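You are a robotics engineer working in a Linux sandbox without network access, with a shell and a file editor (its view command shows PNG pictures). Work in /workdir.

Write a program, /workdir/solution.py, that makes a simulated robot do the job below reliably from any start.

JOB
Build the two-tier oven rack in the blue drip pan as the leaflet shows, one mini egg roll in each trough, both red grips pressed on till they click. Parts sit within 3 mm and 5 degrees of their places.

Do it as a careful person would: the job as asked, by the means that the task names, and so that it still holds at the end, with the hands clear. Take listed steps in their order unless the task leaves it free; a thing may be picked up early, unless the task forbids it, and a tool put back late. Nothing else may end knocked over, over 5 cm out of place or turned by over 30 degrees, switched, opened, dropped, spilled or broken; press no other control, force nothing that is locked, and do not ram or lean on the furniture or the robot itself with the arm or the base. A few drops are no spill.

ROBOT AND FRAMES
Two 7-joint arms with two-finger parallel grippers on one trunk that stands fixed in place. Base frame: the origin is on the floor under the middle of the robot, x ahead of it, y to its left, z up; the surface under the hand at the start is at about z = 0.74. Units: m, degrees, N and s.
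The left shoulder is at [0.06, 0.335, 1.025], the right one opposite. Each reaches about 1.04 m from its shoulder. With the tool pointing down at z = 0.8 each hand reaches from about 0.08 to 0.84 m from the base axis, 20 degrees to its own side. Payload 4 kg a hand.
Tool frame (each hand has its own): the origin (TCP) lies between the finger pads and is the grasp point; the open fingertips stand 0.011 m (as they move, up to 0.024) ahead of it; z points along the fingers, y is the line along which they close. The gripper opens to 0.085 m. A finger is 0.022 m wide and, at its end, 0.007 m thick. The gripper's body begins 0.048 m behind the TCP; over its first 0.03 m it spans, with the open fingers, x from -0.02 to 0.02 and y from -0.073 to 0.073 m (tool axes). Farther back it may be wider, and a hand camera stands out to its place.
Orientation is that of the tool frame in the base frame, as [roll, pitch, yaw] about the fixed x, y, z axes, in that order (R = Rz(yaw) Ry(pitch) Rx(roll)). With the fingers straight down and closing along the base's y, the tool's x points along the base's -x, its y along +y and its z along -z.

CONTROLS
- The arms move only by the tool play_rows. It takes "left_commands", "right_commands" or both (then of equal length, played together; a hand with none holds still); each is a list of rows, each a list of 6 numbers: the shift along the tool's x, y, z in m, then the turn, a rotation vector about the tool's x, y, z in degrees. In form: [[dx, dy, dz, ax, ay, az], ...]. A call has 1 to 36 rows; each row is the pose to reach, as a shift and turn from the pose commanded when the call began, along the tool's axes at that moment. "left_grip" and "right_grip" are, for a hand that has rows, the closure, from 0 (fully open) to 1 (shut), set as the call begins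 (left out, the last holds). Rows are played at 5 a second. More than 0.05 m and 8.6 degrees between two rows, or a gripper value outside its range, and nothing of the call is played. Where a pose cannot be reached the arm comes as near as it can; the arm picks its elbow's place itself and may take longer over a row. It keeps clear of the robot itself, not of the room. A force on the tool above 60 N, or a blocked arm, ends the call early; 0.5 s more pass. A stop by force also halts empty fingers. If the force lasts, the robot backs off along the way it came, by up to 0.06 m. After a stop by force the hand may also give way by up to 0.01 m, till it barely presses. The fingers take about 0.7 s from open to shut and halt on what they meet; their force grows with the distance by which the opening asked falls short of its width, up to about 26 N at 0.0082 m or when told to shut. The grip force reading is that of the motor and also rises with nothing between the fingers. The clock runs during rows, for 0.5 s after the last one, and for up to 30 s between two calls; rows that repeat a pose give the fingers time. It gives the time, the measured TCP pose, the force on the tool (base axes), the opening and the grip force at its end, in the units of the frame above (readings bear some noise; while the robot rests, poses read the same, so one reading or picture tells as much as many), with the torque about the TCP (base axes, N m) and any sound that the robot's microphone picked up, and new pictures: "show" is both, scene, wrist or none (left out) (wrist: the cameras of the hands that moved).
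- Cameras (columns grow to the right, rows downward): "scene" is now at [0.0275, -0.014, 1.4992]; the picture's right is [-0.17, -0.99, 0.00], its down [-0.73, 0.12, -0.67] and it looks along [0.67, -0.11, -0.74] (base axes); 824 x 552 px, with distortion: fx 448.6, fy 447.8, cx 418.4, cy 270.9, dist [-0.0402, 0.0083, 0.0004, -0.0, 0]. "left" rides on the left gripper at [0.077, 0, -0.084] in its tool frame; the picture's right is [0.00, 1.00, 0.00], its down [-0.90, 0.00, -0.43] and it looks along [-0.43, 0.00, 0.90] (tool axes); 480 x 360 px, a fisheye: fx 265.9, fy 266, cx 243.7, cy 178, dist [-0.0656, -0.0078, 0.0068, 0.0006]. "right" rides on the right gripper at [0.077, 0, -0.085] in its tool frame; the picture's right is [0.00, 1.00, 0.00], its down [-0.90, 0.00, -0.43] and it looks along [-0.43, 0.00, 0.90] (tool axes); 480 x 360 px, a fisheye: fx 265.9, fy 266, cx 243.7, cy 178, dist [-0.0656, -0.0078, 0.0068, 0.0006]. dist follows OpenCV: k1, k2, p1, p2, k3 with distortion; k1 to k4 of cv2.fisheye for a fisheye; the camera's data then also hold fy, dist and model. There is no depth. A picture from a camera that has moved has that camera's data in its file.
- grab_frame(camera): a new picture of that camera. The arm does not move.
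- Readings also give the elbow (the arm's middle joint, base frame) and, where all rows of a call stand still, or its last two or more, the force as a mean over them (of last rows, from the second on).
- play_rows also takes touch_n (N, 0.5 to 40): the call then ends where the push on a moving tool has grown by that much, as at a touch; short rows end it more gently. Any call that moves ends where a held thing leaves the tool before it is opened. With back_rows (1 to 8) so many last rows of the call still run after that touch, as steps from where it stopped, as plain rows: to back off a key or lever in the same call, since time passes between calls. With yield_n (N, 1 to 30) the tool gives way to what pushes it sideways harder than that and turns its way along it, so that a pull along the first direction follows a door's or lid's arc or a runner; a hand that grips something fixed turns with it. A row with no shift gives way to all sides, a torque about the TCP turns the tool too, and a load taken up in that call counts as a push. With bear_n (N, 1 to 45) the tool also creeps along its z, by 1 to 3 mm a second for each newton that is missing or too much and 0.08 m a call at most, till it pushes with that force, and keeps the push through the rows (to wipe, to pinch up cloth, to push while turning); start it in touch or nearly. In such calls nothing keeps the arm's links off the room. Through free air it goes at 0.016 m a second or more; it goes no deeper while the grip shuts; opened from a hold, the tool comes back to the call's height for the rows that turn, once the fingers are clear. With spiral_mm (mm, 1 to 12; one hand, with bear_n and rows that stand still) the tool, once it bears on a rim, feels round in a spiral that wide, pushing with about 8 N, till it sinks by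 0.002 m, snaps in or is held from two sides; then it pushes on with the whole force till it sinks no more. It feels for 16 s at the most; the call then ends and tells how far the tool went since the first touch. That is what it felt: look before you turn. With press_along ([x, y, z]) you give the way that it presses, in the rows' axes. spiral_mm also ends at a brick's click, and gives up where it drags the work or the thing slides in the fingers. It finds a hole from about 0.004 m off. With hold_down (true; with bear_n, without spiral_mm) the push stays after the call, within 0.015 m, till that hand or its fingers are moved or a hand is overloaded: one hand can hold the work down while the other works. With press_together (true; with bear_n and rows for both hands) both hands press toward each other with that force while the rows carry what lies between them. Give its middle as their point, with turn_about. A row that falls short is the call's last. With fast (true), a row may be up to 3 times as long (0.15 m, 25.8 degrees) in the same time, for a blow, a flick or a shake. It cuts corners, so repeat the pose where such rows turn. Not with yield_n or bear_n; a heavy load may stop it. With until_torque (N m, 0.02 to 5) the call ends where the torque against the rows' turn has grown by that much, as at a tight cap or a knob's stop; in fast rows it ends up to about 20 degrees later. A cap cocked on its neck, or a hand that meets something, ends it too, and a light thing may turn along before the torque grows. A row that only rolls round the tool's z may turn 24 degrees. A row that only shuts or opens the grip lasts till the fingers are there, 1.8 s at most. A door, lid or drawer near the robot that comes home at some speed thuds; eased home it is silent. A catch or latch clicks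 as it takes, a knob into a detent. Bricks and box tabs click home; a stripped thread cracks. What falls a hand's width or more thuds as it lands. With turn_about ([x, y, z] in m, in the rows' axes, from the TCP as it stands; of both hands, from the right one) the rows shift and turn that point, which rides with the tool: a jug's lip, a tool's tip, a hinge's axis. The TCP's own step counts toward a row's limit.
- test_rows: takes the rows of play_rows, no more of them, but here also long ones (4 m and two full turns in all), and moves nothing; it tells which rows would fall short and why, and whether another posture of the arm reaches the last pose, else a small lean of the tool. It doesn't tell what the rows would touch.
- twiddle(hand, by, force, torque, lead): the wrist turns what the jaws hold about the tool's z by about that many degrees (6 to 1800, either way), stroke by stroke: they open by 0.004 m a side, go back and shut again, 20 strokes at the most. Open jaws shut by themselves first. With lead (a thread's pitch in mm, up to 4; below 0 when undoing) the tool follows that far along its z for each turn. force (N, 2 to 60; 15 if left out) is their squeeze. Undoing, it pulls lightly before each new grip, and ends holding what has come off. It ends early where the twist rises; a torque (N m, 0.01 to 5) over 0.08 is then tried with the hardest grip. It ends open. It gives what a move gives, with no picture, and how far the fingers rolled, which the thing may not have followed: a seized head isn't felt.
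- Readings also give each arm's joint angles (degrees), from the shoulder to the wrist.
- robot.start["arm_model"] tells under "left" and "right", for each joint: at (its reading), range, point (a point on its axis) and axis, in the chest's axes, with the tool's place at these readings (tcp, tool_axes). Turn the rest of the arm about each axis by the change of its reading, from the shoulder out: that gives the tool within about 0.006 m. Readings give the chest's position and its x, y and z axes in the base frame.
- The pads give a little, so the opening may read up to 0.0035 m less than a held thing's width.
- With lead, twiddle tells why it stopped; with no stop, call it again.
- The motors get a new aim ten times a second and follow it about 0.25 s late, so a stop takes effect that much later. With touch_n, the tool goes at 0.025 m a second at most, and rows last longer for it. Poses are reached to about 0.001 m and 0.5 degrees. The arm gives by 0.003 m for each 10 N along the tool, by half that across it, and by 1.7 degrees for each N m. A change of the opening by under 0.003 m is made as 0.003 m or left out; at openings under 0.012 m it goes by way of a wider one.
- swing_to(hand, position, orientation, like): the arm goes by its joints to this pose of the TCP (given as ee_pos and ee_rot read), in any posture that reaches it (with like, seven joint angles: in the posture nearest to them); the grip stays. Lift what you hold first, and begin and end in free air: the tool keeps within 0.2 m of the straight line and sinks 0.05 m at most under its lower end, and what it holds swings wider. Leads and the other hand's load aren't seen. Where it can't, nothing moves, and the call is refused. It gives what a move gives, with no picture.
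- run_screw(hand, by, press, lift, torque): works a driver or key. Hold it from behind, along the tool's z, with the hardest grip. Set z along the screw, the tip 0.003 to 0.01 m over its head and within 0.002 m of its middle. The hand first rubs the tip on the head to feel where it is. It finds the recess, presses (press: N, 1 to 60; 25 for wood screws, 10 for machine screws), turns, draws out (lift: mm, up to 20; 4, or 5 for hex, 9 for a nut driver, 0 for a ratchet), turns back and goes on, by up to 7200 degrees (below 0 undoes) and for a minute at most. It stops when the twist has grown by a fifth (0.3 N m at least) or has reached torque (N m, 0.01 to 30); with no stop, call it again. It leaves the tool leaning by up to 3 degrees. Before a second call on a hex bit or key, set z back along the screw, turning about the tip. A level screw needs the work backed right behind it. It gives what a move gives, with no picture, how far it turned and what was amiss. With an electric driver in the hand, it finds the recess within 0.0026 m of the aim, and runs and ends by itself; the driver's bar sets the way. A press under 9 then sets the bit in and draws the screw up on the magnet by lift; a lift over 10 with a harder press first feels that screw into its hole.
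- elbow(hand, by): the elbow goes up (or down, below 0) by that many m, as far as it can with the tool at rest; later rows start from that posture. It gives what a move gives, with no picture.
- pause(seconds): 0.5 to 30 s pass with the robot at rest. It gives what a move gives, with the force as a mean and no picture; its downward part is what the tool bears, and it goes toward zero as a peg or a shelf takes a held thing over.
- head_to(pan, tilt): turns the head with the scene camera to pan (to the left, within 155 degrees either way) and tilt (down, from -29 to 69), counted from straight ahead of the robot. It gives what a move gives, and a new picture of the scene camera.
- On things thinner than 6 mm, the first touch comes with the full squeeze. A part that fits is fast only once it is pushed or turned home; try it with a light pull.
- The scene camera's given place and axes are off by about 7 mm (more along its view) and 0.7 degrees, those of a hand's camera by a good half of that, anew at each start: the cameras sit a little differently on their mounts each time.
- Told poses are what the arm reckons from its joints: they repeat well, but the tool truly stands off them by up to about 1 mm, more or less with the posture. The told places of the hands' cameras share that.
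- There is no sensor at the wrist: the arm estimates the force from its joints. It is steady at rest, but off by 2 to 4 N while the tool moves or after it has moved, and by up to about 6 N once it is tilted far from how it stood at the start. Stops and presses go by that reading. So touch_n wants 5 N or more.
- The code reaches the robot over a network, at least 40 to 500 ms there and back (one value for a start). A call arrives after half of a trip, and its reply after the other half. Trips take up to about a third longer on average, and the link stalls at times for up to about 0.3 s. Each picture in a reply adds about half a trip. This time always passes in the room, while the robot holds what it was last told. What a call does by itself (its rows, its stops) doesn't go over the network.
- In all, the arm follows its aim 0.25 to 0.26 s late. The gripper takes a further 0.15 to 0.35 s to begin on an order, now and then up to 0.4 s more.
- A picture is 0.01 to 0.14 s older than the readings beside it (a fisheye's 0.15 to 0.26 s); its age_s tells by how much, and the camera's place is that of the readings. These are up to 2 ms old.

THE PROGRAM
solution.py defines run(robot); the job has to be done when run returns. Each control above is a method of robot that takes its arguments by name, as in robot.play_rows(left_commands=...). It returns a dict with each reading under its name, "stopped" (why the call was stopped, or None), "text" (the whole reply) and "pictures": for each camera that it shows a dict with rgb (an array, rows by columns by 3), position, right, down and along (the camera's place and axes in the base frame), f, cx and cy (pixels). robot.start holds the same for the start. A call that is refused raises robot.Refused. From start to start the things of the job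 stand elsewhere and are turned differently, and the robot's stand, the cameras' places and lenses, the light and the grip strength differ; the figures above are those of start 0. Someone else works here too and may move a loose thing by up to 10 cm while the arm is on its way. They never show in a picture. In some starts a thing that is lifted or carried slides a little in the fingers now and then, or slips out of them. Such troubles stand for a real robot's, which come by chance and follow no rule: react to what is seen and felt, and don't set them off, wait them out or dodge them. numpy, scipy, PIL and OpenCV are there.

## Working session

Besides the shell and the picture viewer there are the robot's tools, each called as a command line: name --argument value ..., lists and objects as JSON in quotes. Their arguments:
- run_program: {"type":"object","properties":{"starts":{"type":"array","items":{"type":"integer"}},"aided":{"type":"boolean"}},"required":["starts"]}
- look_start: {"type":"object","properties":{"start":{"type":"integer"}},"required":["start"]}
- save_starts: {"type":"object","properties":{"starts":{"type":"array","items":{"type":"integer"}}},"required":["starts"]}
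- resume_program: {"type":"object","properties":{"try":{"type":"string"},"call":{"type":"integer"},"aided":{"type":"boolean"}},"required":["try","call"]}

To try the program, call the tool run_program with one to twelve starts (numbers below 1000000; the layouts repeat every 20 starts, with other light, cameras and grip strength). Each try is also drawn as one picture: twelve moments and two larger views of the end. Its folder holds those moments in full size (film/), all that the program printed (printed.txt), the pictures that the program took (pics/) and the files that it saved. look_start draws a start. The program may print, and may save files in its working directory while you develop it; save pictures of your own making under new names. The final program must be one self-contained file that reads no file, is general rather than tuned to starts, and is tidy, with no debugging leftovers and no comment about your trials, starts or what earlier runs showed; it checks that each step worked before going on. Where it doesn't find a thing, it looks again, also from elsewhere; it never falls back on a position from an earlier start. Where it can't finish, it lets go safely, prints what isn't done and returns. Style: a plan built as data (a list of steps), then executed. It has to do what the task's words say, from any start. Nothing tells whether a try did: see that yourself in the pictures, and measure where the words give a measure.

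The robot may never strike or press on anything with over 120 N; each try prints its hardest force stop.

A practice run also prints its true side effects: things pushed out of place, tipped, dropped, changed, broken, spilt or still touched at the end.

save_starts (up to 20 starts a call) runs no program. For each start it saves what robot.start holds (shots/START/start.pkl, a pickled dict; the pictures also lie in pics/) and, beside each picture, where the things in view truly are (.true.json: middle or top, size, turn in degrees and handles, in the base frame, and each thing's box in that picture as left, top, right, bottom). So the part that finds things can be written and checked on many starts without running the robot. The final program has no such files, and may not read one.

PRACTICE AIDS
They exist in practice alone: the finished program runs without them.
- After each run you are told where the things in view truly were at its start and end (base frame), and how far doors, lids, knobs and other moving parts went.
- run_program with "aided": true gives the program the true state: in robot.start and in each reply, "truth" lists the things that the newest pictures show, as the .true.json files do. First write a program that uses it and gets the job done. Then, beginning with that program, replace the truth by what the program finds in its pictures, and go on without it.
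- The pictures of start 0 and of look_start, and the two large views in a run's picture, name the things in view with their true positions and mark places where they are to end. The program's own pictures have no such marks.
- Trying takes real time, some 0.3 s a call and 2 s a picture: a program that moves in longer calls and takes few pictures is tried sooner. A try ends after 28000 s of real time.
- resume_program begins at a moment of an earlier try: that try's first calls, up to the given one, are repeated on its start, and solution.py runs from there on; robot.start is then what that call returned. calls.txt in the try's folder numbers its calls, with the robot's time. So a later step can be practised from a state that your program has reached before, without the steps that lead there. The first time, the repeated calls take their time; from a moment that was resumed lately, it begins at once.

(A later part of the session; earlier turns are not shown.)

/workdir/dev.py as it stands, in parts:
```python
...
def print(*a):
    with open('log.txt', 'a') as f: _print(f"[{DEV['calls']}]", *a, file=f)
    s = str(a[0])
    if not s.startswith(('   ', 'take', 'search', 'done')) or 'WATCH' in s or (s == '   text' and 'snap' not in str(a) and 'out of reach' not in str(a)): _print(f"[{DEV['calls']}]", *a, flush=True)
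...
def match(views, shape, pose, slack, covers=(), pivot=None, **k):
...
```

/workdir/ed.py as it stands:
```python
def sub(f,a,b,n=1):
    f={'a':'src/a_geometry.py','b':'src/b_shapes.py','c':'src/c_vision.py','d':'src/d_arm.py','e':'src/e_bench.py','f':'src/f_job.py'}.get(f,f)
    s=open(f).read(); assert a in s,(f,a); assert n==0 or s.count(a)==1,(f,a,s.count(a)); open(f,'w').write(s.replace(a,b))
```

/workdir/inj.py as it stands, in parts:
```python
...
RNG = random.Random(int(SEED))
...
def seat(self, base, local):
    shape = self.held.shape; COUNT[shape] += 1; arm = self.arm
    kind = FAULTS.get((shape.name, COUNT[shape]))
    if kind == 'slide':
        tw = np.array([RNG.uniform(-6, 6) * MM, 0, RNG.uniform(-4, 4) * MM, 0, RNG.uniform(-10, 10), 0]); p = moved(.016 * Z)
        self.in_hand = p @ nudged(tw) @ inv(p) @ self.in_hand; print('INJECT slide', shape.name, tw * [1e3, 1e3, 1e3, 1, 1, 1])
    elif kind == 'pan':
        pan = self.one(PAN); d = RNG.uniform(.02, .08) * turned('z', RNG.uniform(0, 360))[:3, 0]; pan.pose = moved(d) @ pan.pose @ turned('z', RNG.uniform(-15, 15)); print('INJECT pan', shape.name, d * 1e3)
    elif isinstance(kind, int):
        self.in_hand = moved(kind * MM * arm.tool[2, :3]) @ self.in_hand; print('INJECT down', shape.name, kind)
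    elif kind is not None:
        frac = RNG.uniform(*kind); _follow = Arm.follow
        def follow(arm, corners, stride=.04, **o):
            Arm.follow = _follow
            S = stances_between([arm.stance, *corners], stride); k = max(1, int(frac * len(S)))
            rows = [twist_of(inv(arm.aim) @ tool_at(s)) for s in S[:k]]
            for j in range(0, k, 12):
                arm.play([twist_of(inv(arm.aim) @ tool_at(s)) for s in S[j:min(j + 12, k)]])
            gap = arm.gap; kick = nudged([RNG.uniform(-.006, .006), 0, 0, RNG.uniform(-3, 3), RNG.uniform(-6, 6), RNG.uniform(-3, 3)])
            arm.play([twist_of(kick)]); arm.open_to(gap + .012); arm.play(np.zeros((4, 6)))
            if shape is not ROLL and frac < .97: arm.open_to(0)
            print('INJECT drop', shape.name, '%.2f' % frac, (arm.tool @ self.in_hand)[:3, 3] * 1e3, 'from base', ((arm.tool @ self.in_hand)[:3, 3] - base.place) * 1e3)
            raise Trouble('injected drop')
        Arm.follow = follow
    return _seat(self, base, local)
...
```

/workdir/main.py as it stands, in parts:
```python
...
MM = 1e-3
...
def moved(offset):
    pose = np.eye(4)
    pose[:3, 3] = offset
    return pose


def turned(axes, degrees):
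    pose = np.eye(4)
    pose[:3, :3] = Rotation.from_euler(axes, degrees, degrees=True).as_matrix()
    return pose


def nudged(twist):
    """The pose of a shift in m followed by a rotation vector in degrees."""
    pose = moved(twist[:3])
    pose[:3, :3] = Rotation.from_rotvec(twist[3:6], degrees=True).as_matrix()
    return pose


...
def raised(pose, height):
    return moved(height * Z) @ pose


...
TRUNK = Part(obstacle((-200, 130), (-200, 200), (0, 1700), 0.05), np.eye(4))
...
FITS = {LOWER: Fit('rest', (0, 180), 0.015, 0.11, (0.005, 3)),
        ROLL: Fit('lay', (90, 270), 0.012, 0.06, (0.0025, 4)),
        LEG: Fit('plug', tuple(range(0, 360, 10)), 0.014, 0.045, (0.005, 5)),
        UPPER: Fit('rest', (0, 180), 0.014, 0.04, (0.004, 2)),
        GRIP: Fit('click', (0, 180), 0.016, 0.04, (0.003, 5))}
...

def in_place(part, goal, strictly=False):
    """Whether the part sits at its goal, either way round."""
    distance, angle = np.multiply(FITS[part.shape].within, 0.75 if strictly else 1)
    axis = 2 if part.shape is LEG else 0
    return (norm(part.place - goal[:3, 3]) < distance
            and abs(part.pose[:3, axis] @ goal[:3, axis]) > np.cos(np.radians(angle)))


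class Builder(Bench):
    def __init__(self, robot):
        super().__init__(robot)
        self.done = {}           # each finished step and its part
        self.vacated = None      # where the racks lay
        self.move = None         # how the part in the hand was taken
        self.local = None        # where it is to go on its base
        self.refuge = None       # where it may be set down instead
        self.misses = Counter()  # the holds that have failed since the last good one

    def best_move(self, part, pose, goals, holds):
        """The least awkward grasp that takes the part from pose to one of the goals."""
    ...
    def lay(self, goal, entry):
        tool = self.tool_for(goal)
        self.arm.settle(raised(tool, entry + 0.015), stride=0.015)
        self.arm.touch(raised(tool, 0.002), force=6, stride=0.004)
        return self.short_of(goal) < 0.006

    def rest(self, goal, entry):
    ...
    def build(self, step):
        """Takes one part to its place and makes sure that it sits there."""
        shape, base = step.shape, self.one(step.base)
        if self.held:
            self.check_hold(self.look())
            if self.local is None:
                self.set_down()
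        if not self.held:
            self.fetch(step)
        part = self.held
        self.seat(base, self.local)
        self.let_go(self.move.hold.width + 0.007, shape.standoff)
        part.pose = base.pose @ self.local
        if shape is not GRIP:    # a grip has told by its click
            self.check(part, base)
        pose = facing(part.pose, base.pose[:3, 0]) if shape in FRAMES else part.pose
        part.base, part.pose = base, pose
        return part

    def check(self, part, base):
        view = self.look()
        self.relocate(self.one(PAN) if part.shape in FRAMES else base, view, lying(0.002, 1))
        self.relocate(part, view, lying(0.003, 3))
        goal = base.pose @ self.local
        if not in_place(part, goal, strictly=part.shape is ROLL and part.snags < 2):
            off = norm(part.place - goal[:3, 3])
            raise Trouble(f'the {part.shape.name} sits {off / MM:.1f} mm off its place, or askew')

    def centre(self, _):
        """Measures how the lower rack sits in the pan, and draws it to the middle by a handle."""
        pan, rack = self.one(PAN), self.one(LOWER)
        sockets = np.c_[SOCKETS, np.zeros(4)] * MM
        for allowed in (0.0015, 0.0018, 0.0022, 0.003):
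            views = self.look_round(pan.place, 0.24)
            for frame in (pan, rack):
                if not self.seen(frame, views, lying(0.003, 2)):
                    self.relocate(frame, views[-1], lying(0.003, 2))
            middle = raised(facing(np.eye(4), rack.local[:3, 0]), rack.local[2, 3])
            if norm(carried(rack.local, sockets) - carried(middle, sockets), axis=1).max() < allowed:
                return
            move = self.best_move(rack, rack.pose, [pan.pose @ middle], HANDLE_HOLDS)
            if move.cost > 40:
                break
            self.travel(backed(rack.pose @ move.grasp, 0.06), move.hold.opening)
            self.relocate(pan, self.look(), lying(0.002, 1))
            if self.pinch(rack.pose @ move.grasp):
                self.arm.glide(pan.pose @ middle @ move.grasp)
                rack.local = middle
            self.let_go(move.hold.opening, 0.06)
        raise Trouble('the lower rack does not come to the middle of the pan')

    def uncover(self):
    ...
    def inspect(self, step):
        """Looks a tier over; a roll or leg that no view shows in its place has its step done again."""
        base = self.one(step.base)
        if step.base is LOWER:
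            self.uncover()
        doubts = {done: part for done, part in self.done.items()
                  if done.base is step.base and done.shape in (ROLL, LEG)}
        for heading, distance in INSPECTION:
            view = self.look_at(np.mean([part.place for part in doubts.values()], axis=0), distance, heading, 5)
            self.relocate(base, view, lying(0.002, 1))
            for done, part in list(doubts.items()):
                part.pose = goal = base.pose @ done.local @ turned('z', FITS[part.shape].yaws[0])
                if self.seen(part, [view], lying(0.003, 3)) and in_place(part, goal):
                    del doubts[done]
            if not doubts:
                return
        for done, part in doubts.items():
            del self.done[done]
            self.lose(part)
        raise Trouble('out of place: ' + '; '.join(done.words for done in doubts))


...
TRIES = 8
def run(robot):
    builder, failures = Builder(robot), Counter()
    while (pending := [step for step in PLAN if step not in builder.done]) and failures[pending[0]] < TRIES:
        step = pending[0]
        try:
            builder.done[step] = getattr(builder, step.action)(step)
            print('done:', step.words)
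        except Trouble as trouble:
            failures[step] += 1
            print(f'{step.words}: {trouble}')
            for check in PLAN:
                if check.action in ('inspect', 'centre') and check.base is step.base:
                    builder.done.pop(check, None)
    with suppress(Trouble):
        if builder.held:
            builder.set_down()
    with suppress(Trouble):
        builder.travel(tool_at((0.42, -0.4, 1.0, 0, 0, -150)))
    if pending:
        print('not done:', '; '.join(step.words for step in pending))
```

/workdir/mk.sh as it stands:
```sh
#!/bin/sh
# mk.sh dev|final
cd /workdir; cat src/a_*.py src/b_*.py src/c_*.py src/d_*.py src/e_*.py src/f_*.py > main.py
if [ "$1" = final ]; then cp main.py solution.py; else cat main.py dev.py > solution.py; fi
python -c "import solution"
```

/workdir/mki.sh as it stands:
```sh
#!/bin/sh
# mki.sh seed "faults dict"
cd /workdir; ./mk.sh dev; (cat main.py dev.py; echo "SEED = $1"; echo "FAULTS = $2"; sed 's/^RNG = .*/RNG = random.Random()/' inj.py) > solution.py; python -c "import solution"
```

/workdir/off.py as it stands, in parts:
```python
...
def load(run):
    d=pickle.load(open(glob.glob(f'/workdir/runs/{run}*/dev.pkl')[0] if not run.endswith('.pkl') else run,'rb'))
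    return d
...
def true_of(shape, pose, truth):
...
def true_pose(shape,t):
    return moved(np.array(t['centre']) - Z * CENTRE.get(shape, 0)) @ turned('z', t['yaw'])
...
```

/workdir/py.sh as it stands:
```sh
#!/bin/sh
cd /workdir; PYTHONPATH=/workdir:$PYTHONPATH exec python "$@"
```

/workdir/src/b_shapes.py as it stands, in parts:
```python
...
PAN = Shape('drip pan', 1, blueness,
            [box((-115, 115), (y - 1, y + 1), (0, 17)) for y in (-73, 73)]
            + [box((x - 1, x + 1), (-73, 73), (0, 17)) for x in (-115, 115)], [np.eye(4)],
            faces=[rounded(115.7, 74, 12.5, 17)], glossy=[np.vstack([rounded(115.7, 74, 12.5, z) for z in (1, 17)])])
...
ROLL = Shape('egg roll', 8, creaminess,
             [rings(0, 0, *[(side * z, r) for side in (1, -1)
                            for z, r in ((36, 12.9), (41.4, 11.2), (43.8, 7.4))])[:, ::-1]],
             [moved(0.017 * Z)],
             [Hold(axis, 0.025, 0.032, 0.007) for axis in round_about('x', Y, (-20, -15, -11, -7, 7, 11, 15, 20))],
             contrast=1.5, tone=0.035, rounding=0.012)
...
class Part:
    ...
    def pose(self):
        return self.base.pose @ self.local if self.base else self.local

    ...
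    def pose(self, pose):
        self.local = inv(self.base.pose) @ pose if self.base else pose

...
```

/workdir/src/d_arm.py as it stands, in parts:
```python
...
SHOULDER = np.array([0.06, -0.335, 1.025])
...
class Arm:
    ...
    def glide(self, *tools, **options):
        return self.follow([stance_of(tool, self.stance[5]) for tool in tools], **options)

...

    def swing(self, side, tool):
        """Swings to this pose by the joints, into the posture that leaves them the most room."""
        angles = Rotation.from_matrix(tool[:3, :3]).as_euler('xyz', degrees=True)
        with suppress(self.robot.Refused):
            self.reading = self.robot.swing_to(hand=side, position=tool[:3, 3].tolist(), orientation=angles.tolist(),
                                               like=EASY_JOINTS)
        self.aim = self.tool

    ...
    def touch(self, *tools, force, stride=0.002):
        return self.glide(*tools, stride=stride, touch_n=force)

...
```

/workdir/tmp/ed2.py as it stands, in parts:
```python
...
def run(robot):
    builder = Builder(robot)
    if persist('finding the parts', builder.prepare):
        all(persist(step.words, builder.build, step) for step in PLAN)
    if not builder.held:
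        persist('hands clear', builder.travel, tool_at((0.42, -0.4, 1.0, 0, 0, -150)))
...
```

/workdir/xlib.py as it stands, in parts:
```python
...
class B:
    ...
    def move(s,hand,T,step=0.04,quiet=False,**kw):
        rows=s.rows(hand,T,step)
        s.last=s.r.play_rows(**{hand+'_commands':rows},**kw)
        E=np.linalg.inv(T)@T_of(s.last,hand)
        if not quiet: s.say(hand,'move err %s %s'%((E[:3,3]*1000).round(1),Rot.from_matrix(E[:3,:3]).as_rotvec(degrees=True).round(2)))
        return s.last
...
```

run_program --starts '[45,47,48]' --aided true

```text
start 45: the program ran to its end; ended at 844 s after 373 calls; force stops 0; side effects: none; picture: runs/046_start45/film.png
truly, at the start (base frame, m): blue drip pan middle [0.653, -0.139, 0.749], turned -86.0 degrees; black lower rack middle [0.445, -0.403, 0.763], turned -95.0 degrees; silver upper rack middle [0.625, -0.39, 0.762], turned -93.0 degrees; rack leg middle [0.522, -0.02, 0.783], turned -119.0 degrees; rack leg middle [0.502, -0.054, 0.783], turned -119.0 degrees; rack leg middle [0.483, -0.089, 0.783], turned -119.0 degrees; rack leg middle [0.463, -0.124, 0.783], turned -119.0 degrees; mini egg roll middle [0.504, 0.233, 0.757], turned 8.0 degrees; mini egg roll middle [0.511, 0.182, 0.757], turned 8.0 degrees; mini egg roll middle [0.518, 0.13, 0.757], turned 8.0 degrees; mini egg roll middle [0.525, 0.079, 0.757], turned 8.0 degrees; mini egg roll middle [0.623, 0.249, 0.757], turned 8.0 degrees; mini egg roll middle [0.63, 0.198, 0.757], turned 8.0 degrees; mini egg roll middle [0.637, 0.146, 0.757], turned 8.0 degrees; mini egg roll middle [0.644, 0.095, 0.757], turned 8.0 degrees; red grip middle [0.365, -0.007, 0.748], turned -173.0 degrees
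truly, at the end (base frame, m): blue drip pan middle [0.653, -0.139, 0.749], turned -86.0 degrees; black lower rack middle [0.654, -0.14, 0.767], turned -86.0 degrees; silver upper rack middle [0.654, -0.14, 0.838], turned -85.0 degrees; rack leg middle [0.604, -0.244, 0.793], turned -114.0 degrees; rack leg middle [0.588, -0.045, 0.793], turned -115.0 degrees; rack leg middle [0.704, -0.036, 0.793], turned -115.0 degrees; rack leg middle [0.72, -0.235, 0.793], turned -115.0 degrees; mini egg roll middle [0.655, -0.162, 0.769], turned 4.0 degrees; mini egg roll middle [0.657, -0.163, 0.841], turned -175.0 degrees; mini egg roll middle [0.652, -0.119, 0.769], turned 4.0 degrees; mini egg roll middle [0.649, -0.075, 0.769], turned 4.0 degrees; mini egg roll middle [0.65, -0.119, 0.841], turned 5.0 degrees; mini egg roll middle [0.659, -0.207, 0.841], turned 5.0 degrees; mini egg roll middle [0.65, -0.075, 0.841], turned 5.0 degrees; mini egg roll middle [0.66, -0.206, 0.769], turned 4.0 degrees; red grip middle [0.662, -0.24, 0.858], turned -85.0 degrees
[63] CENTRE true [ 1. -1.] 0.0 seen [ 1.01 -0.19] 0.0 1.00 0.94
[96]    WATCH mini egg roll [0.485, 0.117, 0.758] 82.0 95
[96] egg roll into the lower trough at 22 mm: the egg roll has moved
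[194] CENTRE true [ 1. -1.] 0.0 seen [ 0.74 -0.89] 0.2 0.99 0.93
[318] egg roll into the upper trough at -22 mm: the egg roll sits 2.1 mm off its place, or askew
[339] egg roll into the upper trough at 22 mm: the egg roll is not where it was
[372] VERDICT CHECK lower rack 1.4/1.4/0 egg roll 2.3/3.2/1 leg 1.4/2.2/0 upper rack 0.0/1.4/1 red grip 0.8/2.4/1
[372] cpu 48 views 116

start 47: the program ran to its end; ended at 759 s after 350 calls; force stops 0; side effects: none; picture: runs/046_start47/film.png
truly, at the start (base frame, m): blue drip pan middle [0.601, -0.116, 0.749], turned -91.0 degrees; black lower rack middle [0.454, -0.416, 0.763], turned 100.0 degrees; silver upper rack middle [0.646, -0.366, 0.762], turned -96.0 degrees; rack leg middle [0.417, -0.069, 0.783], turned -75.0 degrees; rack leg middle [0.427, -0.108, 0.783], turned -75.0 degrees; rack leg middle [0.438, -0.146, 0.783], turned -75.0 degrees; rack leg middle [0.449, -0.185, 0.783], turned -75.0 degrees; mini egg roll middle [0.497, 0.267, 0.757], turned -7.0 degrees; mini egg roll middle [0.491, 0.215, 0.757], turned -7.0 degrees; mini egg roll middle [0.485, 0.163, 0.757], turned -7.0 degrees; mini egg roll middle [0.479, 0.112, 0.757], turned -7.0 degrees; mini egg roll middle [0.617, 0.253, 0.757], turned -7.0 degrees; mini egg roll middle [0.611, 0.201, 0.757], turned -7.0 degrees; mini egg roll middle [0.604, 0.149, 0.757], turned -7.0 degrees; mini egg roll middle [0.598, 0.098, 0.757], turned -7.0 degrees; red grip middle [0.428, 0.005, 0.748], turned -159.0 degrees
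truly, at the end (base frame, m): blue drip pan middle [0.601, -0.116, 0.749], turned -91.0 degrees; black lower rack middle [0.602, -0.116, 0.767], turned 89.0 degrees; silver upper rack middle [0.602, -0.117, 0.838], turned -90.0 degrees; rack leg middle [0.543, -0.215, 0.793], turned -75.0 degrees; rack leg middle [0.545, -0.016, 0.793], turned -75.0 degrees; rack leg middle [0.661, -0.017, 0.793], turned -75.0 degrees; rack leg middle [0.659, -0.217, 0.793], turned -75.0 degrees; mini egg roll middle [0.601, -0.183, 0.841], turned 180.0 degrees; mini egg roll middle [0.6, -0.182, 0.769], turned 179.0 degrees; mini egg roll middle [0.602, -0.094, 0.769], turned -1.0 degrees; mini egg roll middle [0.602, -0.05, 0.769], turned -1.0 degrees; mini egg roll middle [0.602, -0.139, 0.841], turned 0.0 degrees; mini egg roll middle [0.602, -0.095, 0.841], turned 0.0 degrees; mini egg roll middle [0.602, -0.051, 0.841], turned 0.0 degrees; mini egg roll middle [0.602, -0.138, 0.769], turned -1.0 degrees; red grip middle [0.601, -0.217, 0.858], turned -91.0 degrees
[64] CENTRE true [1. 0.] 1.0 seen [0.74 0.36] 0.2 1.00 0.94
[193] CENTRE true [1. 0.] 1.0 seen [ 0.64 -0.39] 0.1 1.00 0.93
[349] VERDICT ok lower rack 1.0/1.0/0 egg roll 1.2/1.7/1 leg 1.3/1.8/0 upper rack 1.0/1.4/1 red grip 1.0/2.0/1
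[349] cpu 46 views 103

start 48: the program ran to its end; ended at 799 s after 339 calls; force stops 0; side effects: none; picture: runs/046_start48/film.png
truly, at the start (base frame, m): blue drip pan middle [0.645, -0.128, 0.749], turned -85.0 degrees; black lower rack middle [0.447, -0.421, 0.763], turned -83.0 degrees; silver upper rack middle [0.643, -0.406, 0.762], turned -81.0 degrees; rack leg middle [0.476, -0.012, 0.783], turned -88.0 degrees; rack leg middle [0.477, -0.052, 0.783], turned -88.0 degrees; rack leg middle [0.479, -0.092, 0.783], turned -88.0 degrees; rack leg middle [0.48, -0.132, 0.783], turned -88.0 degrees; mini egg roll middle [0.466, 0.241, 0.757], turned 15.0 degrees; mini egg roll middle [0.479, 0.191, 0.757], turned 15.0 degrees; mini egg roll middle [0.493, 0.141, 0.757], turned 15.0 degrees; mini egg roll middle [0.507, 0.091, 0.757], turned 15.0 degrees; mini egg roll middle [0.581, 0.273, 0.757], turned 15.0 degrees; mini egg roll middle [0.595, 0.223, 0.757], turned 15.0 degrees; mini egg roll middle [0.609, 0.173, 0.757], turned 15.0 degrees; mini egg roll middle [0.622, 0.122, 0.757], turned 15.0 degrees; red grip middle [0.4, -0.026, 0.748], turned -61.0 degrees
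truly, at the end (base frame, m): blue drip pan middle [0.645, -0.128, 0.749], turned -85.0 degrees; black lower rack middle [0.646, -0.128, 0.767], turned -85.0 degrees; silver upper rack middle [0.647, -0.128, 0.838], turned -85.0 degrees; rack leg middle [0.598, -0.233, 0.793], turned -93.0 degrees; rack leg middle [0.579, -0.033, 0.793], turned -93.0 degrees; rack leg middle [0.695, -0.023, 0.793], turned -93.0 degrees; rack leg middle [0.714, -0.222, 0.793], turned -93.0 degrees; mini egg roll middle [0.653, -0.194, 0.769], turned 5.0 degrees; mini egg roll middle [0.648, -0.15, 0.769], turned 5.0 degrees; mini egg roll middle [0.644, -0.107, 0.769], turned 5.0 degrees; mini egg roll middle [0.64, -0.063, 0.769], turned 5.0 degrees; mini egg roll middle [0.649, -0.151, 0.841], turned 5.0 degrees; mini egg roll middle [0.644, -0.107, 0.841], turned 5.0 degrees; mini egg roll middle [0.652, -0.194, 0.841], turned 5.0 degrees; mini egg roll middle [0.64, -0.063, 0.841], turned 5.0 degrees; red grip middle [0.656, -0.228, 0.858], turned -85.0 degrees
[63] CENTRE true [1. 0.] 0.0 seen [0.99 0.19] 0.1 1.00 0.94
[193] CENTRE true [1. 0.] 0.0 seen [ 1.21 -0.1 ] 0.0 0.99 0.94
[338] VERDICT ok lower rack 1.0/1.0/0 egg roll 1.5/2.3/0 leg 1.6/2.6/0 upper rack 1.0/2.0/0 red grip 0.5/2.3/0
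[338] cpu 39 views 102
```

```bash
cd /workdir; cat > tmp/bias.py <<'E'
import re, glob, sys, numpy as np
from collections import defaultdict
np.set_printoptions(suppress=True, precision=2)
S = defaultdict(list)
for f in sorted(sum((glob.glob(f'runs/{p}*/log.txt') for p in sys.argv[1:]), [])):
    L = open(f).read().split('\n'); cur = []
    for l in L:
        m = re.match(r'\[(\d+)\]\s+(fit|load) (.*?) (held )?\s*(?:[\d.]+/\d+ moved [\d.]+ [\d.]+ )?\((\S+) (\S+) (\S+)\|(\S+) t', l)
        if m: cur.append((int(m[1]), m[2], m[3].strip() + ('H' if m[4] else ''), np.array([float(x) for x in m.groups()[4:8]])))
        elif 'take ' in l: cur = []
        elif 'done:' in l:
            what = re.sub(r' at .*', '', l.split('done: ')[1]); ids = sorted({c[0] for c in cur})
            if len(ids) == 4:
                seen = set()
                for n, kind, name, e in cur:
                    k = (what, ids.index(n), kind, name)
                    if k not in seen and abs(e[:3]).max() < 6: S[k].append(e)
                    seen.add(k)
            cur = []
for k, v in sorted(S.items()):
    v = np.array(v)
    if len(v) > 4: print(k, len(v), 'mean', v.mean(0), 'sd', v.std(0))
E
./py.sh tmp/bias.py 039 040 041 045 046
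```

```text
('egg roll into the lower trough', 0, 'fit', 'egg roll') 68 mean [ 0.01 -0.27 -0.02 -0.04] sd [0.5  0.49 0.17 0.31]
('egg roll into the lower trough', 1, 'fit', 'egg roll') 68 mean [ 0.   -0.19 -0.02 -0.07] sd [0.48 0.5  0.17 0.41]
('egg roll into the lower trough', 2, 'fit', 'drip pan') 68 mean [-0.1  -0.22  0.    0.19] sd [0.56 0.46 0.   0.29]
('egg roll into the lower trough', 2, 'fit', 'lower rack') 68 mean [ 0.04 -0.11  0.    0.05] sd [0.49 0.43 0.   0.37]
('egg roll into the lower trough', 2, 'load', 'egg roll') 68 mean [ 0.05  0.06 -0.29  0.09] sd [0.6  0.42 0.53 0.33]
('egg roll into the lower trough', 3, 'fit', 'drip pan') 68 mean [-0.12 -0.22  0.    0.18] sd [0.57 0.48 0.   0.3 ]
('egg roll into the lower trough', 3, 'fit', 'egg roll') 68 mean [ 0.03 -0.16  0.    0.05] sd [0.54 0.6  0.   0.5 ]
('egg roll into the lower trough', 3, 'fit', 'lower rack') 68 mean [-0.04 -0.11  0.    0.05] sd [0.5  0.41 0.   0.36]
('egg roll into the upper trough', 0, 'fit', 'egg roll') 69 mean [-0.06 -0.23 -0.03 -0.04] sd [0.59 0.48 0.19 0.33]
('egg roll into the upper trough', 1, 'fit', 'egg roll') 69 mean [-0.01 -0.16 -0.03  0.  ] sd [0.54 0.46 0.19 0.43]
('egg roll into the upper trough', 2, 'fit', 'drip pan') 69 mean [-0.09 -0.21  0.    0.2 ] sd [0.52 0.55 0.   0.32]
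('egg roll into the upper trough', 2, 'fit', 'upper rack') 69 mean [-0.25 -0.26  0.    0.01] sd [0.51 0.48 0.   0.32]
('egg roll into the upper trough', 2, 'load', 'egg roll') 69 mean [-0.05  0.02 -0.32  0.08] sd [0.71 0.4  0.53 0.42]
('egg roll into the upper trough', 3, 'fit', 'drip pan') 69 mean [-0.08 -0.16  0.    0.18] sd [0.52 0.52 0.   0.32]
('egg roll into the upper trough', 3, 'fit', 'egg roll') 69 mean [ 0.   -0.06  0.   -0.14] sd [0.5  0.57 0.   0.4 ]
('egg roll into the upper trough', 3, 'fit', 'upper rack') 69 mean [-0.29 -0.21  0.   -0.04] sd [0.47 0.44 0.   0.31]
('leg into the socket', 0, 'fit', 'leg') 12 mean [0.31 0.18 0.   0.  ] sd [0.38 0.56 0.   0.  ]
('leg into the socket', 1, 'fit', 'leg') 12 mean [0.3  0.16 0.   0.  ] sd [0.33 0.59 0.   0.  ]
('leg into the socket', 2, 'fit', 'drip pan') 12 mean [-0.05 -0.16  0.    0.34] sd [0.37 0.49 0.   0.1 ]
('leg into the socket', 2, 'fit', 'lower rack') 12 mean [-0.16 -0.2   0.    0.06] sd [0.34 0.25 0.   0.43]
('leg into the socket', 2, 'load', 'leg') 12 mean [ 0.18  0.07 -0.06  0.  ] sd [0.35 0.58 0.3  0.  ]
('leg into the socket', 3, 'fit', 'drip pan') 12 mean [-0.12 -0.21  0.    0.33] sd [0.32 0.65 0.   0.13]
('leg into the socket', 3, 'fit', 'leg') 12 mean [0.17 0.01 0.   0.  ] sd [0.44 0.5  0.   0.  ]
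('leg into the socket', 3, 'fit', 'lower rack') 12 mean [-0.34 -0.21  0.    0.06] sd [0.35 0.44 0.   0.48]
```

```bash
cd /workdir; cat > tmp/rollerr.py <<'E'
from off import *
import re
rows=[]
for r in sorted(sum((glob.glob(f'runs/{p}*') for p in sys.argv[1:]), [])):
    try: d=pickle.load(open(r+'/dev.pkl','rb'))
    except Exception: continue
    ids=sorted(d['views']); log={n:(o,k,x) for n,o,k,x in d['log']}
    for a,b in zip(ids,ids[1:]):
        va,vb=d['views'][a],d['views'][b]
        held=[p for p in va['parts'] if p[3]]
        if not held or held[0][0]!='egg roll' or any(p[3] for p in vb['parts']) or b-a>8: continue
        C=[c for c in d['cases'] if c['views']==[b] and c['shape']=='egg roll']
        R=[c for c in d['cases'] if c['views']==[b] and 'rack' in c['shape']]
        if not C or not R: continue
        c=max(C,key=lambda c:c['out'][1]+.02*(c is C[0])); goal=C[0]['pose']; rack=R[0]['out'][0]
        out=c['out'][0]; ax=goal[:3,0]*np.sign(goal[0,0])
        e_goal=(out-goal)[:3,3]@ax; e_rack=(out-rack)[:3,3]@ax
        tool=va['tool']; lean=np.degrees(np.arcsin(tool[:3,2]@ax))
        tch=[n for n in range(a,b) if log.get(n,({},))[0].get('touch_n')==6]
        x=log[tch[0]][2]; T=moved(x['right_ee_pos'])@turned('xyz',x['right_ee_rot']); at=(T@va['in_hand'])
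        le=true_of(ROLL,va['tool']@va['in_hand'],va['truth'])
        rows.append((r[5:],b,round(goal[2,3],2),lean,e_goal*1e3,e_rack*1e3,(at-goal)[:3,3]@ax*1e3,(at-goal)[2,3]*1e3,bool(x['stopped']),-(le[0]@ax) if le else 0,le[0][2] if le else 0,le[2]['tilt'] if le else 0))
rows.sort(key=lambda r:-abs(r[5]))
for r in rows[:22]: print(r[0],r[1],r[2],'lean %.0f  vs goal %.1f vs rack %.1f | at release ax %.1f z %.1f stop %d | load ax %.1f z %.1f t %d'%r[3:])
A=np.array([r[2:] for r in rows],float); print(len(A)); print('mean',A.mean(0),'sd',A.std(0))
for lo,hi in ((-60,-5),(-5,5),(5,15),(15,25),(25,35),(35,60)):
    m=(A[:,1]>=lo)&(A[:,1]<hi)
    if m.any(): print(lo,hi,m.sum(),'mean',A[m].mean(0)[2:],'sd',A[m].std(0)[2:6])
E
./py.sh tmp/rollerr.py 039 040 041 045 046
```

```text
039_start25 73 0.77 lean 20  vs goal 2.2 vs rack 2.8 | at release ax -0.4 z 1.5 stop 0 | load ax 0.3 z -0.2 t 18
039_start24 88 0.77 lean 15  vs goal 2.3 vs rack 2.5 | at release ax 0.1 z 1.9 stop 0 | load ax 0.3 z 0.2 t 17
045_start45 347 0.84 lean 25  vs goal 1.8 vs rack 2.1 | at release ax 0.8 z 2.3 stop 0 | load ax 1.4 z -0.4 t 18
041_start34 154 0.77 lean 10  vs goal 1.8 vs rack 2.1 | at release ax 1.0 z 1.9 stop 0 | load ax 0.9 z -0.1 t 4
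046_start45 318 0.84 lean 25  vs goal 1.9 vs rack 1.9 | at release ax 1.5 z 0.9 stop 0 | load ax 0.2 z -0.4 t 19
041_start31 343 0.84 lean 25  vs goal 1.3 vs rack 1.8 | at release ax -0.2 z 2.3 stop 0 | load ax 0.8 z -0.7 t 6
041_start32 378 0.84 lean 25  vs goal 1.4 vs rack 1.8 | at release ax 0.7 z 2.1 stop 0 | load ax -0.1 z -1.1 t 6
041_start31 309 0.84 lean 15  vs goal 0.9 vs rack 1.4 | at release ax 0.3 z 1.3 stop 0 | load ax 0.8 z -0.4 t 12
041_start33 86 0.77 lean -0  vs goal 1.3 vs rack 1.4 | at release ax 0.5 z 1.8 stop 0 | load ax 0.1 z -0.1 t 6
046_start45 333 0.84 lean -0  vs goal -1.3 vs rack -1.4 | at release ax -0.1 z 2.5 stop 0 | load ax -1.4 z 0.2 t 8
046_start45 369 0.84 lean -0  vs goal 1.5 vs rack 1.3 | at release ax 1.0 z 1.6 stop 0 | load ax 0.2 z -0.0 t 85
041_start31 357 0.84 lean 0  vs goal 1.0 vs rack 1.3 | at release ax 0.2 z 2.3 stop 0 | load ax 0.4 z 0.1 t 6
039_start24 131 0.77 lean 20  vs goal 1.3 vs rack 1.3 | at release ax 0.8 z 2.6 stop 0 | load ax 0.4 z -0.5 t 17
039_start24 73 0.77 lean 20  vs goal 1.6 vs rack 1.3 | at release ax 0.7 z 2.0 stop 0 | load ax 0.4 z -0.2 t 17
041_start33 307 0.84 lean -10  vs goal -0.9 vs rack -1.3 | at release ax -0.1 z 1.7 stop 0 | load ax -1.0 z -0.8 t 5
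046_start48 304 0.84 lean 20  vs goal -1.4 vs rack -1.3 | at release ax -0.9 z 2.1 stop 0 | load ax 0.6 z -0.9 t 6
041_start34 388 0.84 lean -5  vs goal 0.8 vs rack 1.2 | at release ax 0.4 z 1.7 stop 0 | load ax 0.1 z -0.9 t 4
039_start25 129 0.77 lean 15  vs goal 1.1 vs rack 1.2 | at release ax 0.2 z 1.2 stop 0 | load ax 0.2 z -0.7 t 17
045_start45 333 0.84 lean 20  vs goal 1.2 vs rack 1.2 | at release ax 0.5 z 2.0 stop 0 | load ax 0.9 z -0.8 t 18
039_start25 101 0.77 lean 15  vs goal 0.8 vs rack 1.1 | at release ax 0.0 z 1.6 stop 0 | load ax 0.5 z -0.1 t 17
040_start28 136 0.77 lean 10  vs goal 1.0 vs rack 1.1 | at release ax 0.1 z 1.5 stop 0 | load ax 0.5 z -1.2 t 63
040_start29 371 0.84 lean 0  vs goal -1.2 vs rack -1.1 | at release ax -0.1 z 2.2 stop 0 | load ax -1.5 z -0.4 t 1
143
mean [ 0.81  5.32  0.19  0.3   0.02  1.81  0.    0.03 -0.3  13.32] sd [ 0.03  8.93  0.68  0.72  0.41  0.42  0.    0.66  0.52 16.17]
-60 -5 9 mean [-0.19 -0.15 -0.05  1.68  0.   -0.41 -0.72 14.22] sd [0.53 0.7  0.34 0.35]
-5 5 75 mean [ 0.02  0.09 -0.02  1.8   0.   -0.04 -0.26  9.96] sd [0.56 0.55 0.37 0.37]
5 15 27 mean [ 0.3   0.51  0.02  1.72  0.    0.06 -0.25 16.74] sd [0.69 0.7  0.41 0.48]
15 25 29 mean [ 0.5   0.63  0.1   1.96  0.    0.32 -0.28 18.86] sd [0.73 0.78 0.45 0.46]
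25 35 3 mean [ 1.52  1.83  0.66  1.76  0.    0.31 -0.73 10.33] sd [0.24 0.08 0.68 0.64]
```

```bash
cd /workdir; cat > tmp/e2.py <<'E'
from ed import sub
sub('d', '''    def swing(self, side, tool):''', '''    def trim(self, tool):
        """Makes up, on the level, for the little by which the joints have stopped short of this pose."""
        miss = (tool - self.tool)[:3, 3] * (1, 1, 0)
        if 0.0004 < norm(miss) < 0.002:
            self.glide(moved(miss) @ self.aim)

    def swing(self, side, tool):''')
sub('f', '''        self.arm.touch(raised(tool, 0.002), force=6, stride=0.004)
''', '''        self.arm.touch(raised(tool, 0.002), force=6, stride=0.004)
        self.arm.trim(tool)
''')
sub('f', "for allowed in (0.0015, 0.0018, 0.0022, 0.003):", "for allowed in (0.001, 0.0013, 0.002, 0.003):")
sub('f', '''                self.arm.glide(pan.pose @ middle @ move.grasp)
                rack.local = middle
''', '''                rack.local = middle
                self.arm.glide(rack.pose @ move.grasp)
                self.arm.trim(rack.pose @ move.grasp)
''')
sub('inj.py', '''    elif kind == 'pan':''', '''    elif kind == 'off':
        tw = np.array([RNG.uniform(-2.5, 2.5) * MM, RNG.uniform(-2, 2) * MM, 0, 0, 0, RNG.uniform(-1, 1)]); local = local @ nudged(tw); print('INJECT off', tw * [1e3, 1e3, 1e3, 1, 1, 1])
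    elif kind == 'pan':''')
E
./py.sh tmp/e2.py && ./mki.sh 1 "{('lower rack',1):'off', ('upper rack',1):(.6,.8)}"
```

```text
(no output)
```

run_program --starts '[41,42,43]' --aided true

```text
start 41: the program ran to its end; ended at 962 s after 440 calls; force stops 0; side effects: none; picture: runs/047_start41/film.png
truly, at the start (base frame, m): blue drip pan middle [0.633, -0.178, 0.749], turned -99.0 degrees; black lower rack middle [0.463, -0.472, 0.763], turned -85.0 degrees; silver upper rack middle [0.702, -0.498, 0.762], turned -1.0 degrees; rack leg middle [0.482, -0.081, 0.783], turned -86.0 degrees; rack leg middle [0.485, -0.121, 0.783], turned -86.0 degrees; rack leg middle [0.487, -0.161, 0.783], turned -86.0 degrees; rack leg middle [0.49, -0.201, 0.783], turned -86.0 degrees; mini egg roll middle [0.446, 0.166, 0.757], turned -1.0 degrees; mini egg roll middle [0.445, 0.114, 0.757], turned -1.0 degrees; mini egg roll middle [0.445, 0.062, 0.757], turned -1.0 degrees; mini egg roll middle [0.444, 0.01, 0.757], turned -1.0 degrees; mini egg roll middle [0.566, 0.164, 0.757], turned -1.0 degrees; mini egg roll middle [0.565, 0.112, 0.757], turned -1.0 degrees; mini egg roll middle [0.565, 0.06, 0.757], turned -1.0 degrees; mini egg roll middle [0.564, 0.008, 0.757], turned -1.0 degrees; red grip middle [0.409, -0.196, 0.748], turned 124.0 degrees
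truly, at the end (base frame, m): blue drip pan middle [0.633, -0.178, 0.749], turned -99.0 degrees; black lower rack middle [0.633, -0.177, 0.767], turned -99.0 degrees; silver upper rack middle [0.633, -0.178, 0.838], turned 81.0 degrees; rack leg middle [0.56, -0.267, 0.793], turned -84.0 degrees; rack leg middle [0.591, -0.069, 0.793], turned -85.0 degrees; rack leg middle [0.706, -0.087, 0.793], turned -85.0 degrees; rack leg middle [0.675, -0.285, 0.793], turned -85.0 degrees; mini egg roll middle [0.641, -0.112, 0.841], turned -9.0 degrees; mini egg roll middle [0.628, -0.199, 0.769], turned -9.0 degrees; mini egg roll middle [0.636, -0.156, 0.769], turned -9.0 degrees; mini egg roll middle [0.642, -0.112, 0.769], turned -9.0 degrees; mini egg roll middle [0.629, -0.199, 0.841], turned -9.0 degrees; mini egg roll middle [0.636, -0.155, 0.841], turned -9.0 degrees; mini egg roll middle [0.621, -0.242, 0.841], turned -9.0 degrees; mini egg roll middle [0.621, -0.242, 0.769], turned -9.0 degrees; red grip middle [0.618, -0.277, 0.858], turned 81.0 degrees
[52] INJECT off [2.44 1.17 0.   0.   0.   0.39]
[64] SLID lower rack (-0.5 -0.7 -0.0|-0.2 t4) in tool [-0.79 -0.38 -0.05]
[77] CENTRE true [2. 0.] 1.0 seen [ 1.81 -0.57] 0.5 1.00 0.93
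[92] CENTRE true [0. 0.] 0.0 seen [-0.01  0.24] -0.1 0.99 0.92
[227] CENTRE true [0. 1.] 0.0 seen [-0.33  0.17] -0.2 1.00 0.93
[240] INJECT drop upper rack 0.77 [ 638.58 -206.34  930.76] from base [  5.78 -28.46 186.76]
[240] upper rack on to the legs: injected drop
[241] SLID upper rack (-18.6 -7.6 163.7|-5.1 t11) in tool [ -19.61  -20.04 -162.55]
[241] check the lower tier: the upper rack has slipped out of the hand
[283] CENTRE true [0. 1.] 0.0 seen [0.46 0.57] -0.7 1.00 0.91
[299] CENTRE true [0. 1.] 0.0 seen [-0.3   0.43] -0.2 1.00 0.92
[439] VERDICT ok lower rack 1.0/1.0/0 egg roll 2.5/2.5/0 leg 0.4/1.3/0 upper rack 1.0/0.0/0 red grip 0.7/0.7/0
[439] cpu 65 views 133

start 42: the program ran to its end; ended at 1029 s after 463 calls; force stops 0; side effects: none; picture: runs/047_start42/film.png
truly, at the start (base frame, m): blue drip pan middle [0.465, -0.221, 0.749], turned -90.0 degrees; black lower rack middle [0.295, -0.505, 0.763], turned -88.0 degrees; silver upper rack middle [0.483, -0.518, 0.762], turned 74.0 degrees; rack leg middle [0.335, -0.176, 0.783], turned -128.0 degrees; rack leg middle [0.311, -0.208, 0.783], turned -128.0 degrees; rack leg middle [0.286, -0.24, 0.783], turned -128.0 degrees; rack leg middle [0.262, -0.271, 0.783], turned -128.0 degrees; mini egg roll middle [0.344, 0.155, 0.757], turned 17.0 degrees; mini egg roll middle [0.359, 0.106, 0.757], turned 17.0 degrees; mini egg roll middle [0.374, 0.056, 0.757], turned 17.0 degrees; mini egg roll middle [0.389, 0.006, 0.757], turned 17.0 degrees; mini egg roll middle [0.459, 0.19, 0.757], turned 17.0 degrees; mini egg roll middle [0.474, 0.14, 0.757], turned 17.0 degrees; mini egg roll middle [0.489, 0.09, 0.757], turned 17.0 degrees; mini egg roll middle [0.504, 0.041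, 0.757], turned 17.0 degrees; red grip middle [0.22, 0.092, 0.748], turned -91.0 degrees
truly, at the end (base frame, m): blue drip pan middle [0.465, -0.221, 0.749], turned -90.0 degrees; black lower rack middle [0.466, -0.222, 0.767], turned -90.0 degrees; silver upper rack middle [0.466, -0.222, 0.838], turned 90.0 degrees; rack leg middle [0.408, -0.322, 0.793], turned -125.0 degrees; rack leg middle [0.407, -0.122, 0.793], turned -128.0 degrees; rack leg middle [0.524, -0.122, 0.793], turned -117.0 degrees; rack leg middle [0.524, -0.322, 0.793], turned -95.0 degrees; mini egg roll middle [0.463, -0.288, 0.769], turned 0.0 degrees; mini egg roll middle [0.466, -0.244, 0.769], turned 0.0 degrees; mini egg roll middle [0.466, -0.2, 0.769], turned 0.0 degrees; mini egg roll middle [0.466, -0.156, 0.769], turned 0.0 degrees; mini egg roll middle [0.466, -0.244, 0.841], turned 0.0 degrees; mini egg roll middle [0.465, -0.2, 0.841], turned 0.0 degrees; mini egg roll middle [0.466, -0.288, 0.841], turned 0.0 degrees; mini egg roll middle [0.466, -0.156, 0.841], turned 0.0 degrees; red grip middle [0.466, -0.322, 0.858], turned -90.0 degrees
[49] INJECT off [-0.46 -0.65  0.    0.    0.   -0.69]
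[64] CENTRE true [1. 0.] -1.0 seen [1.12 0.38] -0.6 1.00 0.94
[80] CENTRE true [1. 0.] 0.0 seen [0.29 0.28] 0.2 1.00 0.95
[209] CENTRE true [1. 0.] 0.0 seen [ 0.38 -0.08] 0.2 1.00 0.93
[221] INJECT drop upper rack 0.72 [ 471.66 -297.38  856.03] from base [  5.44 -75.74 112.03]
[221] upper rack on to the legs: injected drop
[222]    WATCH mini egg roll [0.457, -0.2, 0.769] 0.0 9
[222] SLID upper rack (-20.3 -14.5 93.0|3.4 t19) in tool [-14.28 -15.54 -93.96]
[222] check the lower tier: the upper rack has slipped out of the hand
[262] check the lower tier: out of place: egg roll into the lower trough at -22 mm
[306] CENTRE true [ 0. -1.] 0.0 seen [ 0.11 -0.4 ] 0.2 1.00 0.93
[383]    WATCH red grip [0.32, -0.502, 0.754] -90.0 0
[462] VERDICT CHECK lower rack 1.4/1.4/0 egg roll 3.0/2.2/0 leg 1.0/1.4/0 upper rack 0.0/1.4/0 red grip 0.0/1.4/0
[462] cpu 73 views 145

start 43: the program ran to its end; ended at 1146 s after 471 calls; force stops 0; side effects: none; picture: runs/047_start43/film.png
truly, at the start (base frame, m): blue drip pan middle [0.54, -0.193, 0.749], turned -94.0 degrees; black lower rack middle [0.354, -0.491, 0.763], turned 115.0 degrees; silver upper rack middle [0.545, -0.485, 0.762], turned -90.0 degrees; rack leg middle [0.374, -0.063, 0.783], turned -93.0 degrees; rack leg middle [0.372, -0.103, 0.783], turned -93.0 degrees; rack leg middle [0.37, -0.143, 0.783], turned -93.0 degrees; rack leg middle [0.367, -0.183, 0.783], turned -93.0 degrees; mini egg roll middle [0.383, 0.187, 0.757], turned -4.0 degrees; mini egg roll middle [0.379, 0.135, 0.757], turned -4.0 degrees; mini egg roll middle [0.376, 0.084, 0.757], turned -4.0 degrees; mini egg roll middle [0.372, 0.032, 0.757], turned -4.0 degrees; mini egg roll middle [0.503, 0.179, 0.757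], turned -4.0 degrees; mini egg roll middle [0.499, 0.127, 0.757], turned -4.0 degrees; mini egg roll middle [0.495, 0.075, 0.757], turned -4.0 degrees; mini egg roll middle [0.492, 0.023, 0.757], turned -4.0 degrees; red grip middle [0.36, -0.269, 0.748], turned 63.0 degrees
truly, at the end (base frame, m): blue drip pan middle [0.541, -0.193, 0.749], turned -94.0 degrees; black lower rack middle [0.541, -0.193, 0.767], turned 86.0 degrees; silver upper rack middle [0.541, -0.193, 0.838], turned -94.0 degrees; rack leg middle [0.476, -0.288, 0.793], turned -97.0 degrees; rack leg middle [0.49, -0.089, 0.793], turned -98.0 degrees; rack leg middle [0.606, -0.097, 0.793], turned -98.0 degrees; rack leg middle [0.592, -0.297, 0.793], turned -92.0 degrees; mini egg roll middle [0.536, -0.259, 0.841], turned -4.0 degrees; mini egg roll middle [0.536, -0.258, 0.769], turned -4.0 degrees; mini egg roll middle [0.543, -0.17, 0.769], turned -4.0 degrees; mini egg roll middle [0.546, -0.127, 0.769], turned -4.0 degrees; mini egg roll middle [0.54, -0.216, 0.841], turned -4.0 degrees; mini egg roll middle [0.542, -0.172, 0.841], turned -4.0 degrees; mini egg roll middle [0.546, -0.128, 0.841], turned -4.0 degrees; mini egg roll middle [0.54, -0.214, 0.769], turned -4.0 degrees; red grip middle [0.534, -0.293, 0.858], turned 86.0 degrees
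[50] INJECT off [2.37 1.7  0.   0.   0.   0.27]
[65] CENTRE true [ 3. -2.] 0.0 seen [ 2.35 -1.71] -0.0 1.00 0.94
[81] CENTRE true [0. 1.] 0.0 seen [-0.36  1.15] -0.2 1.00 0.94
[97] CENTRE true [0. 0.] 0.0 seen [-0.32  0.09] -0.6 1.00 0.93
[232] CENTRE true [0. 0.] -1.0 seen [-0.8  -0.15] -0.9 1.00 0.93
[248] CENTRE true [1. 0.] 0.0 seen [ 0.62 -0.28] -0.2 1.00 0.92
[260] INJECT drop upper rack 0.79 [ 540.99 -230.93  856.  ] from base [ -0.38 -38.02 112.  ]
[260] upper rack on to the legs: injected drop
[261] SLID upper rack (-2.8 -21.0 86.9|-0.1 t1) in tool [-12.71  -3.24 -88.48]
[261] check the lower tier: the upper rack has slipped out of the hand
[304] CENTRE true [1. 0.] 0.0 seen [ 0.16 -0.14] -0.3 1.00 0.93
[470] VERDICT ok lower rack 0.0/0.0/0 egg roll 1.2/1.2/0 leg 0.7/0.7/0 upper rack 0.0/0.0/0 red grip 0.2/0.2/0
[470] cpu 85 views 142
```

```bash
cd /workdir; cat > tmp/e3.py <<'E'
from ed import sub
sub('f', '''def in_place(part, goal, strictly=False):
    """Whether the part sits at its goal, either way round."""
    distance, angle = np.multiply(FITS[part.shape].within, 0.75 if strictly else 1)
''', '''def in_place(part, goal, failures):
    """Whether the part sits at its goal, either way round; a step that has failed before is judged less strictly."""
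    distance, angle = np.multiply(FITS[part.shape].within, 1 + 0.1 * min(failures, 4))
''')
sub('f', "0.012, 0.06, (0.0025, 4))", "0.012, 0.06, (0.0019, 3.5))")
sub('f', '''        self.vacated = None ''', '''        self.failures = Counter()
        self.vacated = None ''')
sub('f', '''            self.check(part, base)
''', '''            self.check(part, base, self.failures[step])
''')
sub('f', "def check(self, part, base):", "def check(self, part, base, failures):")
sub('f', '''        goal = base.pose @ self.local
        if not in_place(part, goal, strictly=part.shape is ROLL and part.snags < 2):''', '''        goal = base.pose @ self.local
        if not in_place(part, goal, failures):''')
sub('f', "and in_place(part, goal):", "and in_place(part, goal, self.failures[step]):")
sub('f', "    builder, failures = Builder(robot), Counter()\n", "    builder = Builder(robot)\n")
sub('f', "and failures[pending[0]] < TRIES:", "and builder.failures[pending[0]] < TRIES:")
sub('f', "            failures[step] += 1", "            builder.failures[step] += 1")
E
./py.sh tmp/e3.py && ./mk.sh dev; cat tmp/reach.py; grep -h "WATCH mini egg" runs/0[2-4]*/log.txt | awk '{print $6,$7,$8,$9}' | sort -u | wc -l
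```

```text
from off import *
import json
B=Builder.__new__(Builder); B.parts=[]; B.fixtures=[TRUNK]; B.held=None
far=[]
for s in range(20):
    T={}
    for f in glob.glob(f'shots/{s}/pics/*.true.json')+glob.glob(f'shots/{s}/*.true.json'):
        j=json.load(open(f)); j=j if isinstance(j,list) else j.get('things',j)
        for t in j: T[t['name'],tuple(t['centre'])]=t
    P=[t for t in T.values() if t['name']=='blue drip pan'][0]; R=max([t for t in T.values() if t['name']=='mini egg roll'],key=lambda t:norm(t['centre']-SHOULDER))
    print(s,P['centre'][:2],P['yaw'],R['centre'][:2],R['yaw'],'%.3f'%norm((R['centre']-SHOULDER)[:2]),end=' | ' if s%2==0 else '\n')
pan=moved([.62,-.15,TABLE])@turned('z',-90)
for yaw in (0,-20,20,60,90,130):
    print('yaw',yaw)
    for x in (.5,.6,.7):
        row=[]
        for y in (.22,.26,.30,.34,.38,.42):
            p=Part(ROLL,moved([x,y,.757])@turned('z',yaw)); row.append(B.best_move(p,p.pose,[pan@moved([-.066,0,.029])@turned('z',a) for a in (90,270)],ROLL.holds).cost)
        print('  ',x,np.round(row,0))
34
```

```bash
cd /workdir; cat > tmp/reach2.py <<'E'
from off import *
import json
B=Builder.__new__(Builder); B.parts=[]; B.fixtures=[TRUNK]; B.held=None; B.misses=Counter()
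rng=np.random.default_rng(0); tot=[]
for s in range(20):
    T={}
    for f in glob.glob(f'shots/{s}/pics/*.true.json')+glob.glob(f'shots/{s}/*.true.json'):
        j=json.load(open(f)); j=j if isinstance(j,list) else j.get('things',j)
        for t in j: T[t['name'],tuple(t['centre'])]=t
    P=[t for t in T.values() if t['name']=='blue drip pan'][0]; Rs=[t for t in T.values() if t['name']=='mini egg roll']
    pan=true_pose(PAN,P); R=max(Rs,key=lambda t:norm(t['centre']-SHOULDER)); tray=moved(np.mean([t['centre'] for t in Rs],axis=0))@turned('z',R['yaw'])
    costs=[]
    for k in range(24):
        q=tray@moved([rng.uniform(-.065,.065),rng.uniform(-.07,.07),0])@turned('z',rng.uniform(-90,90))
        p=Part(ROLL,q); costs.append(B.best_move(p,q,[pan@moved([.022,0,.101])@turned('z',a) for a in (90,270)],ROLL.holds).cost)
    costs=np.array(costs); tot+=list(costs)
    print(s,len(Rs),'far %.2f'%norm((R['centre']-SHOULDER)[:2]),'>10:',(costs>10).sum(),'>40:',(costs>40).sum())
print((np.array(tot)>40).mean())
E
./py.sh tmp/reach2.py; grep -H "WATCH mini egg" runs/0[2-4]*/log.txt | awk '{print $1,$6,$7,$8,$9}' | sed 's/runs.//; s/.log.txt//' | sort -u -k2 | sort | cut -c1-60 | column -c 200
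```

```text
0 8 far 0.81 >10: 0 >40: 0
1 8 far 0.71 >10: 0 >40: 0
2 8 far 0.66 >10: 0 >40: 0
3 8 far 0.68 >10: 0 >40: 0
4 8 far 0.81 >10: 0 >40: 0
5 8 far 0.81 >10: 0 >40: 0
6 8 far 0.75 >10: 0 >40: 0
7 8 far 0.81 >10: 0 >40: 0
8 8 far 0.80 >10: 0 >40: 0
9 8 far 0.76 >10: 0 >40: 0
10 8 far 0.68 >10: 0 >40: 0
11 8 far 0.84 >10: 0 >40: 0
12 8 far 0.84 >10: 0 >40: 0
13 8 far 0.77 >10: 0 >40: 0
14 8 far 0.79 >10: 0 >40: 0
15 8 far 0.75 >10: 0 >40: 0
16 8 far 0.65 >10: 0 >40: 0
17 8 far 0.70 >10: 0 >40: 0
18 8 far 0.66 >10: 0 >40: 0
19 8 far 0.77 >10: 0 >40: 0
0.0bash: column: command not found
```

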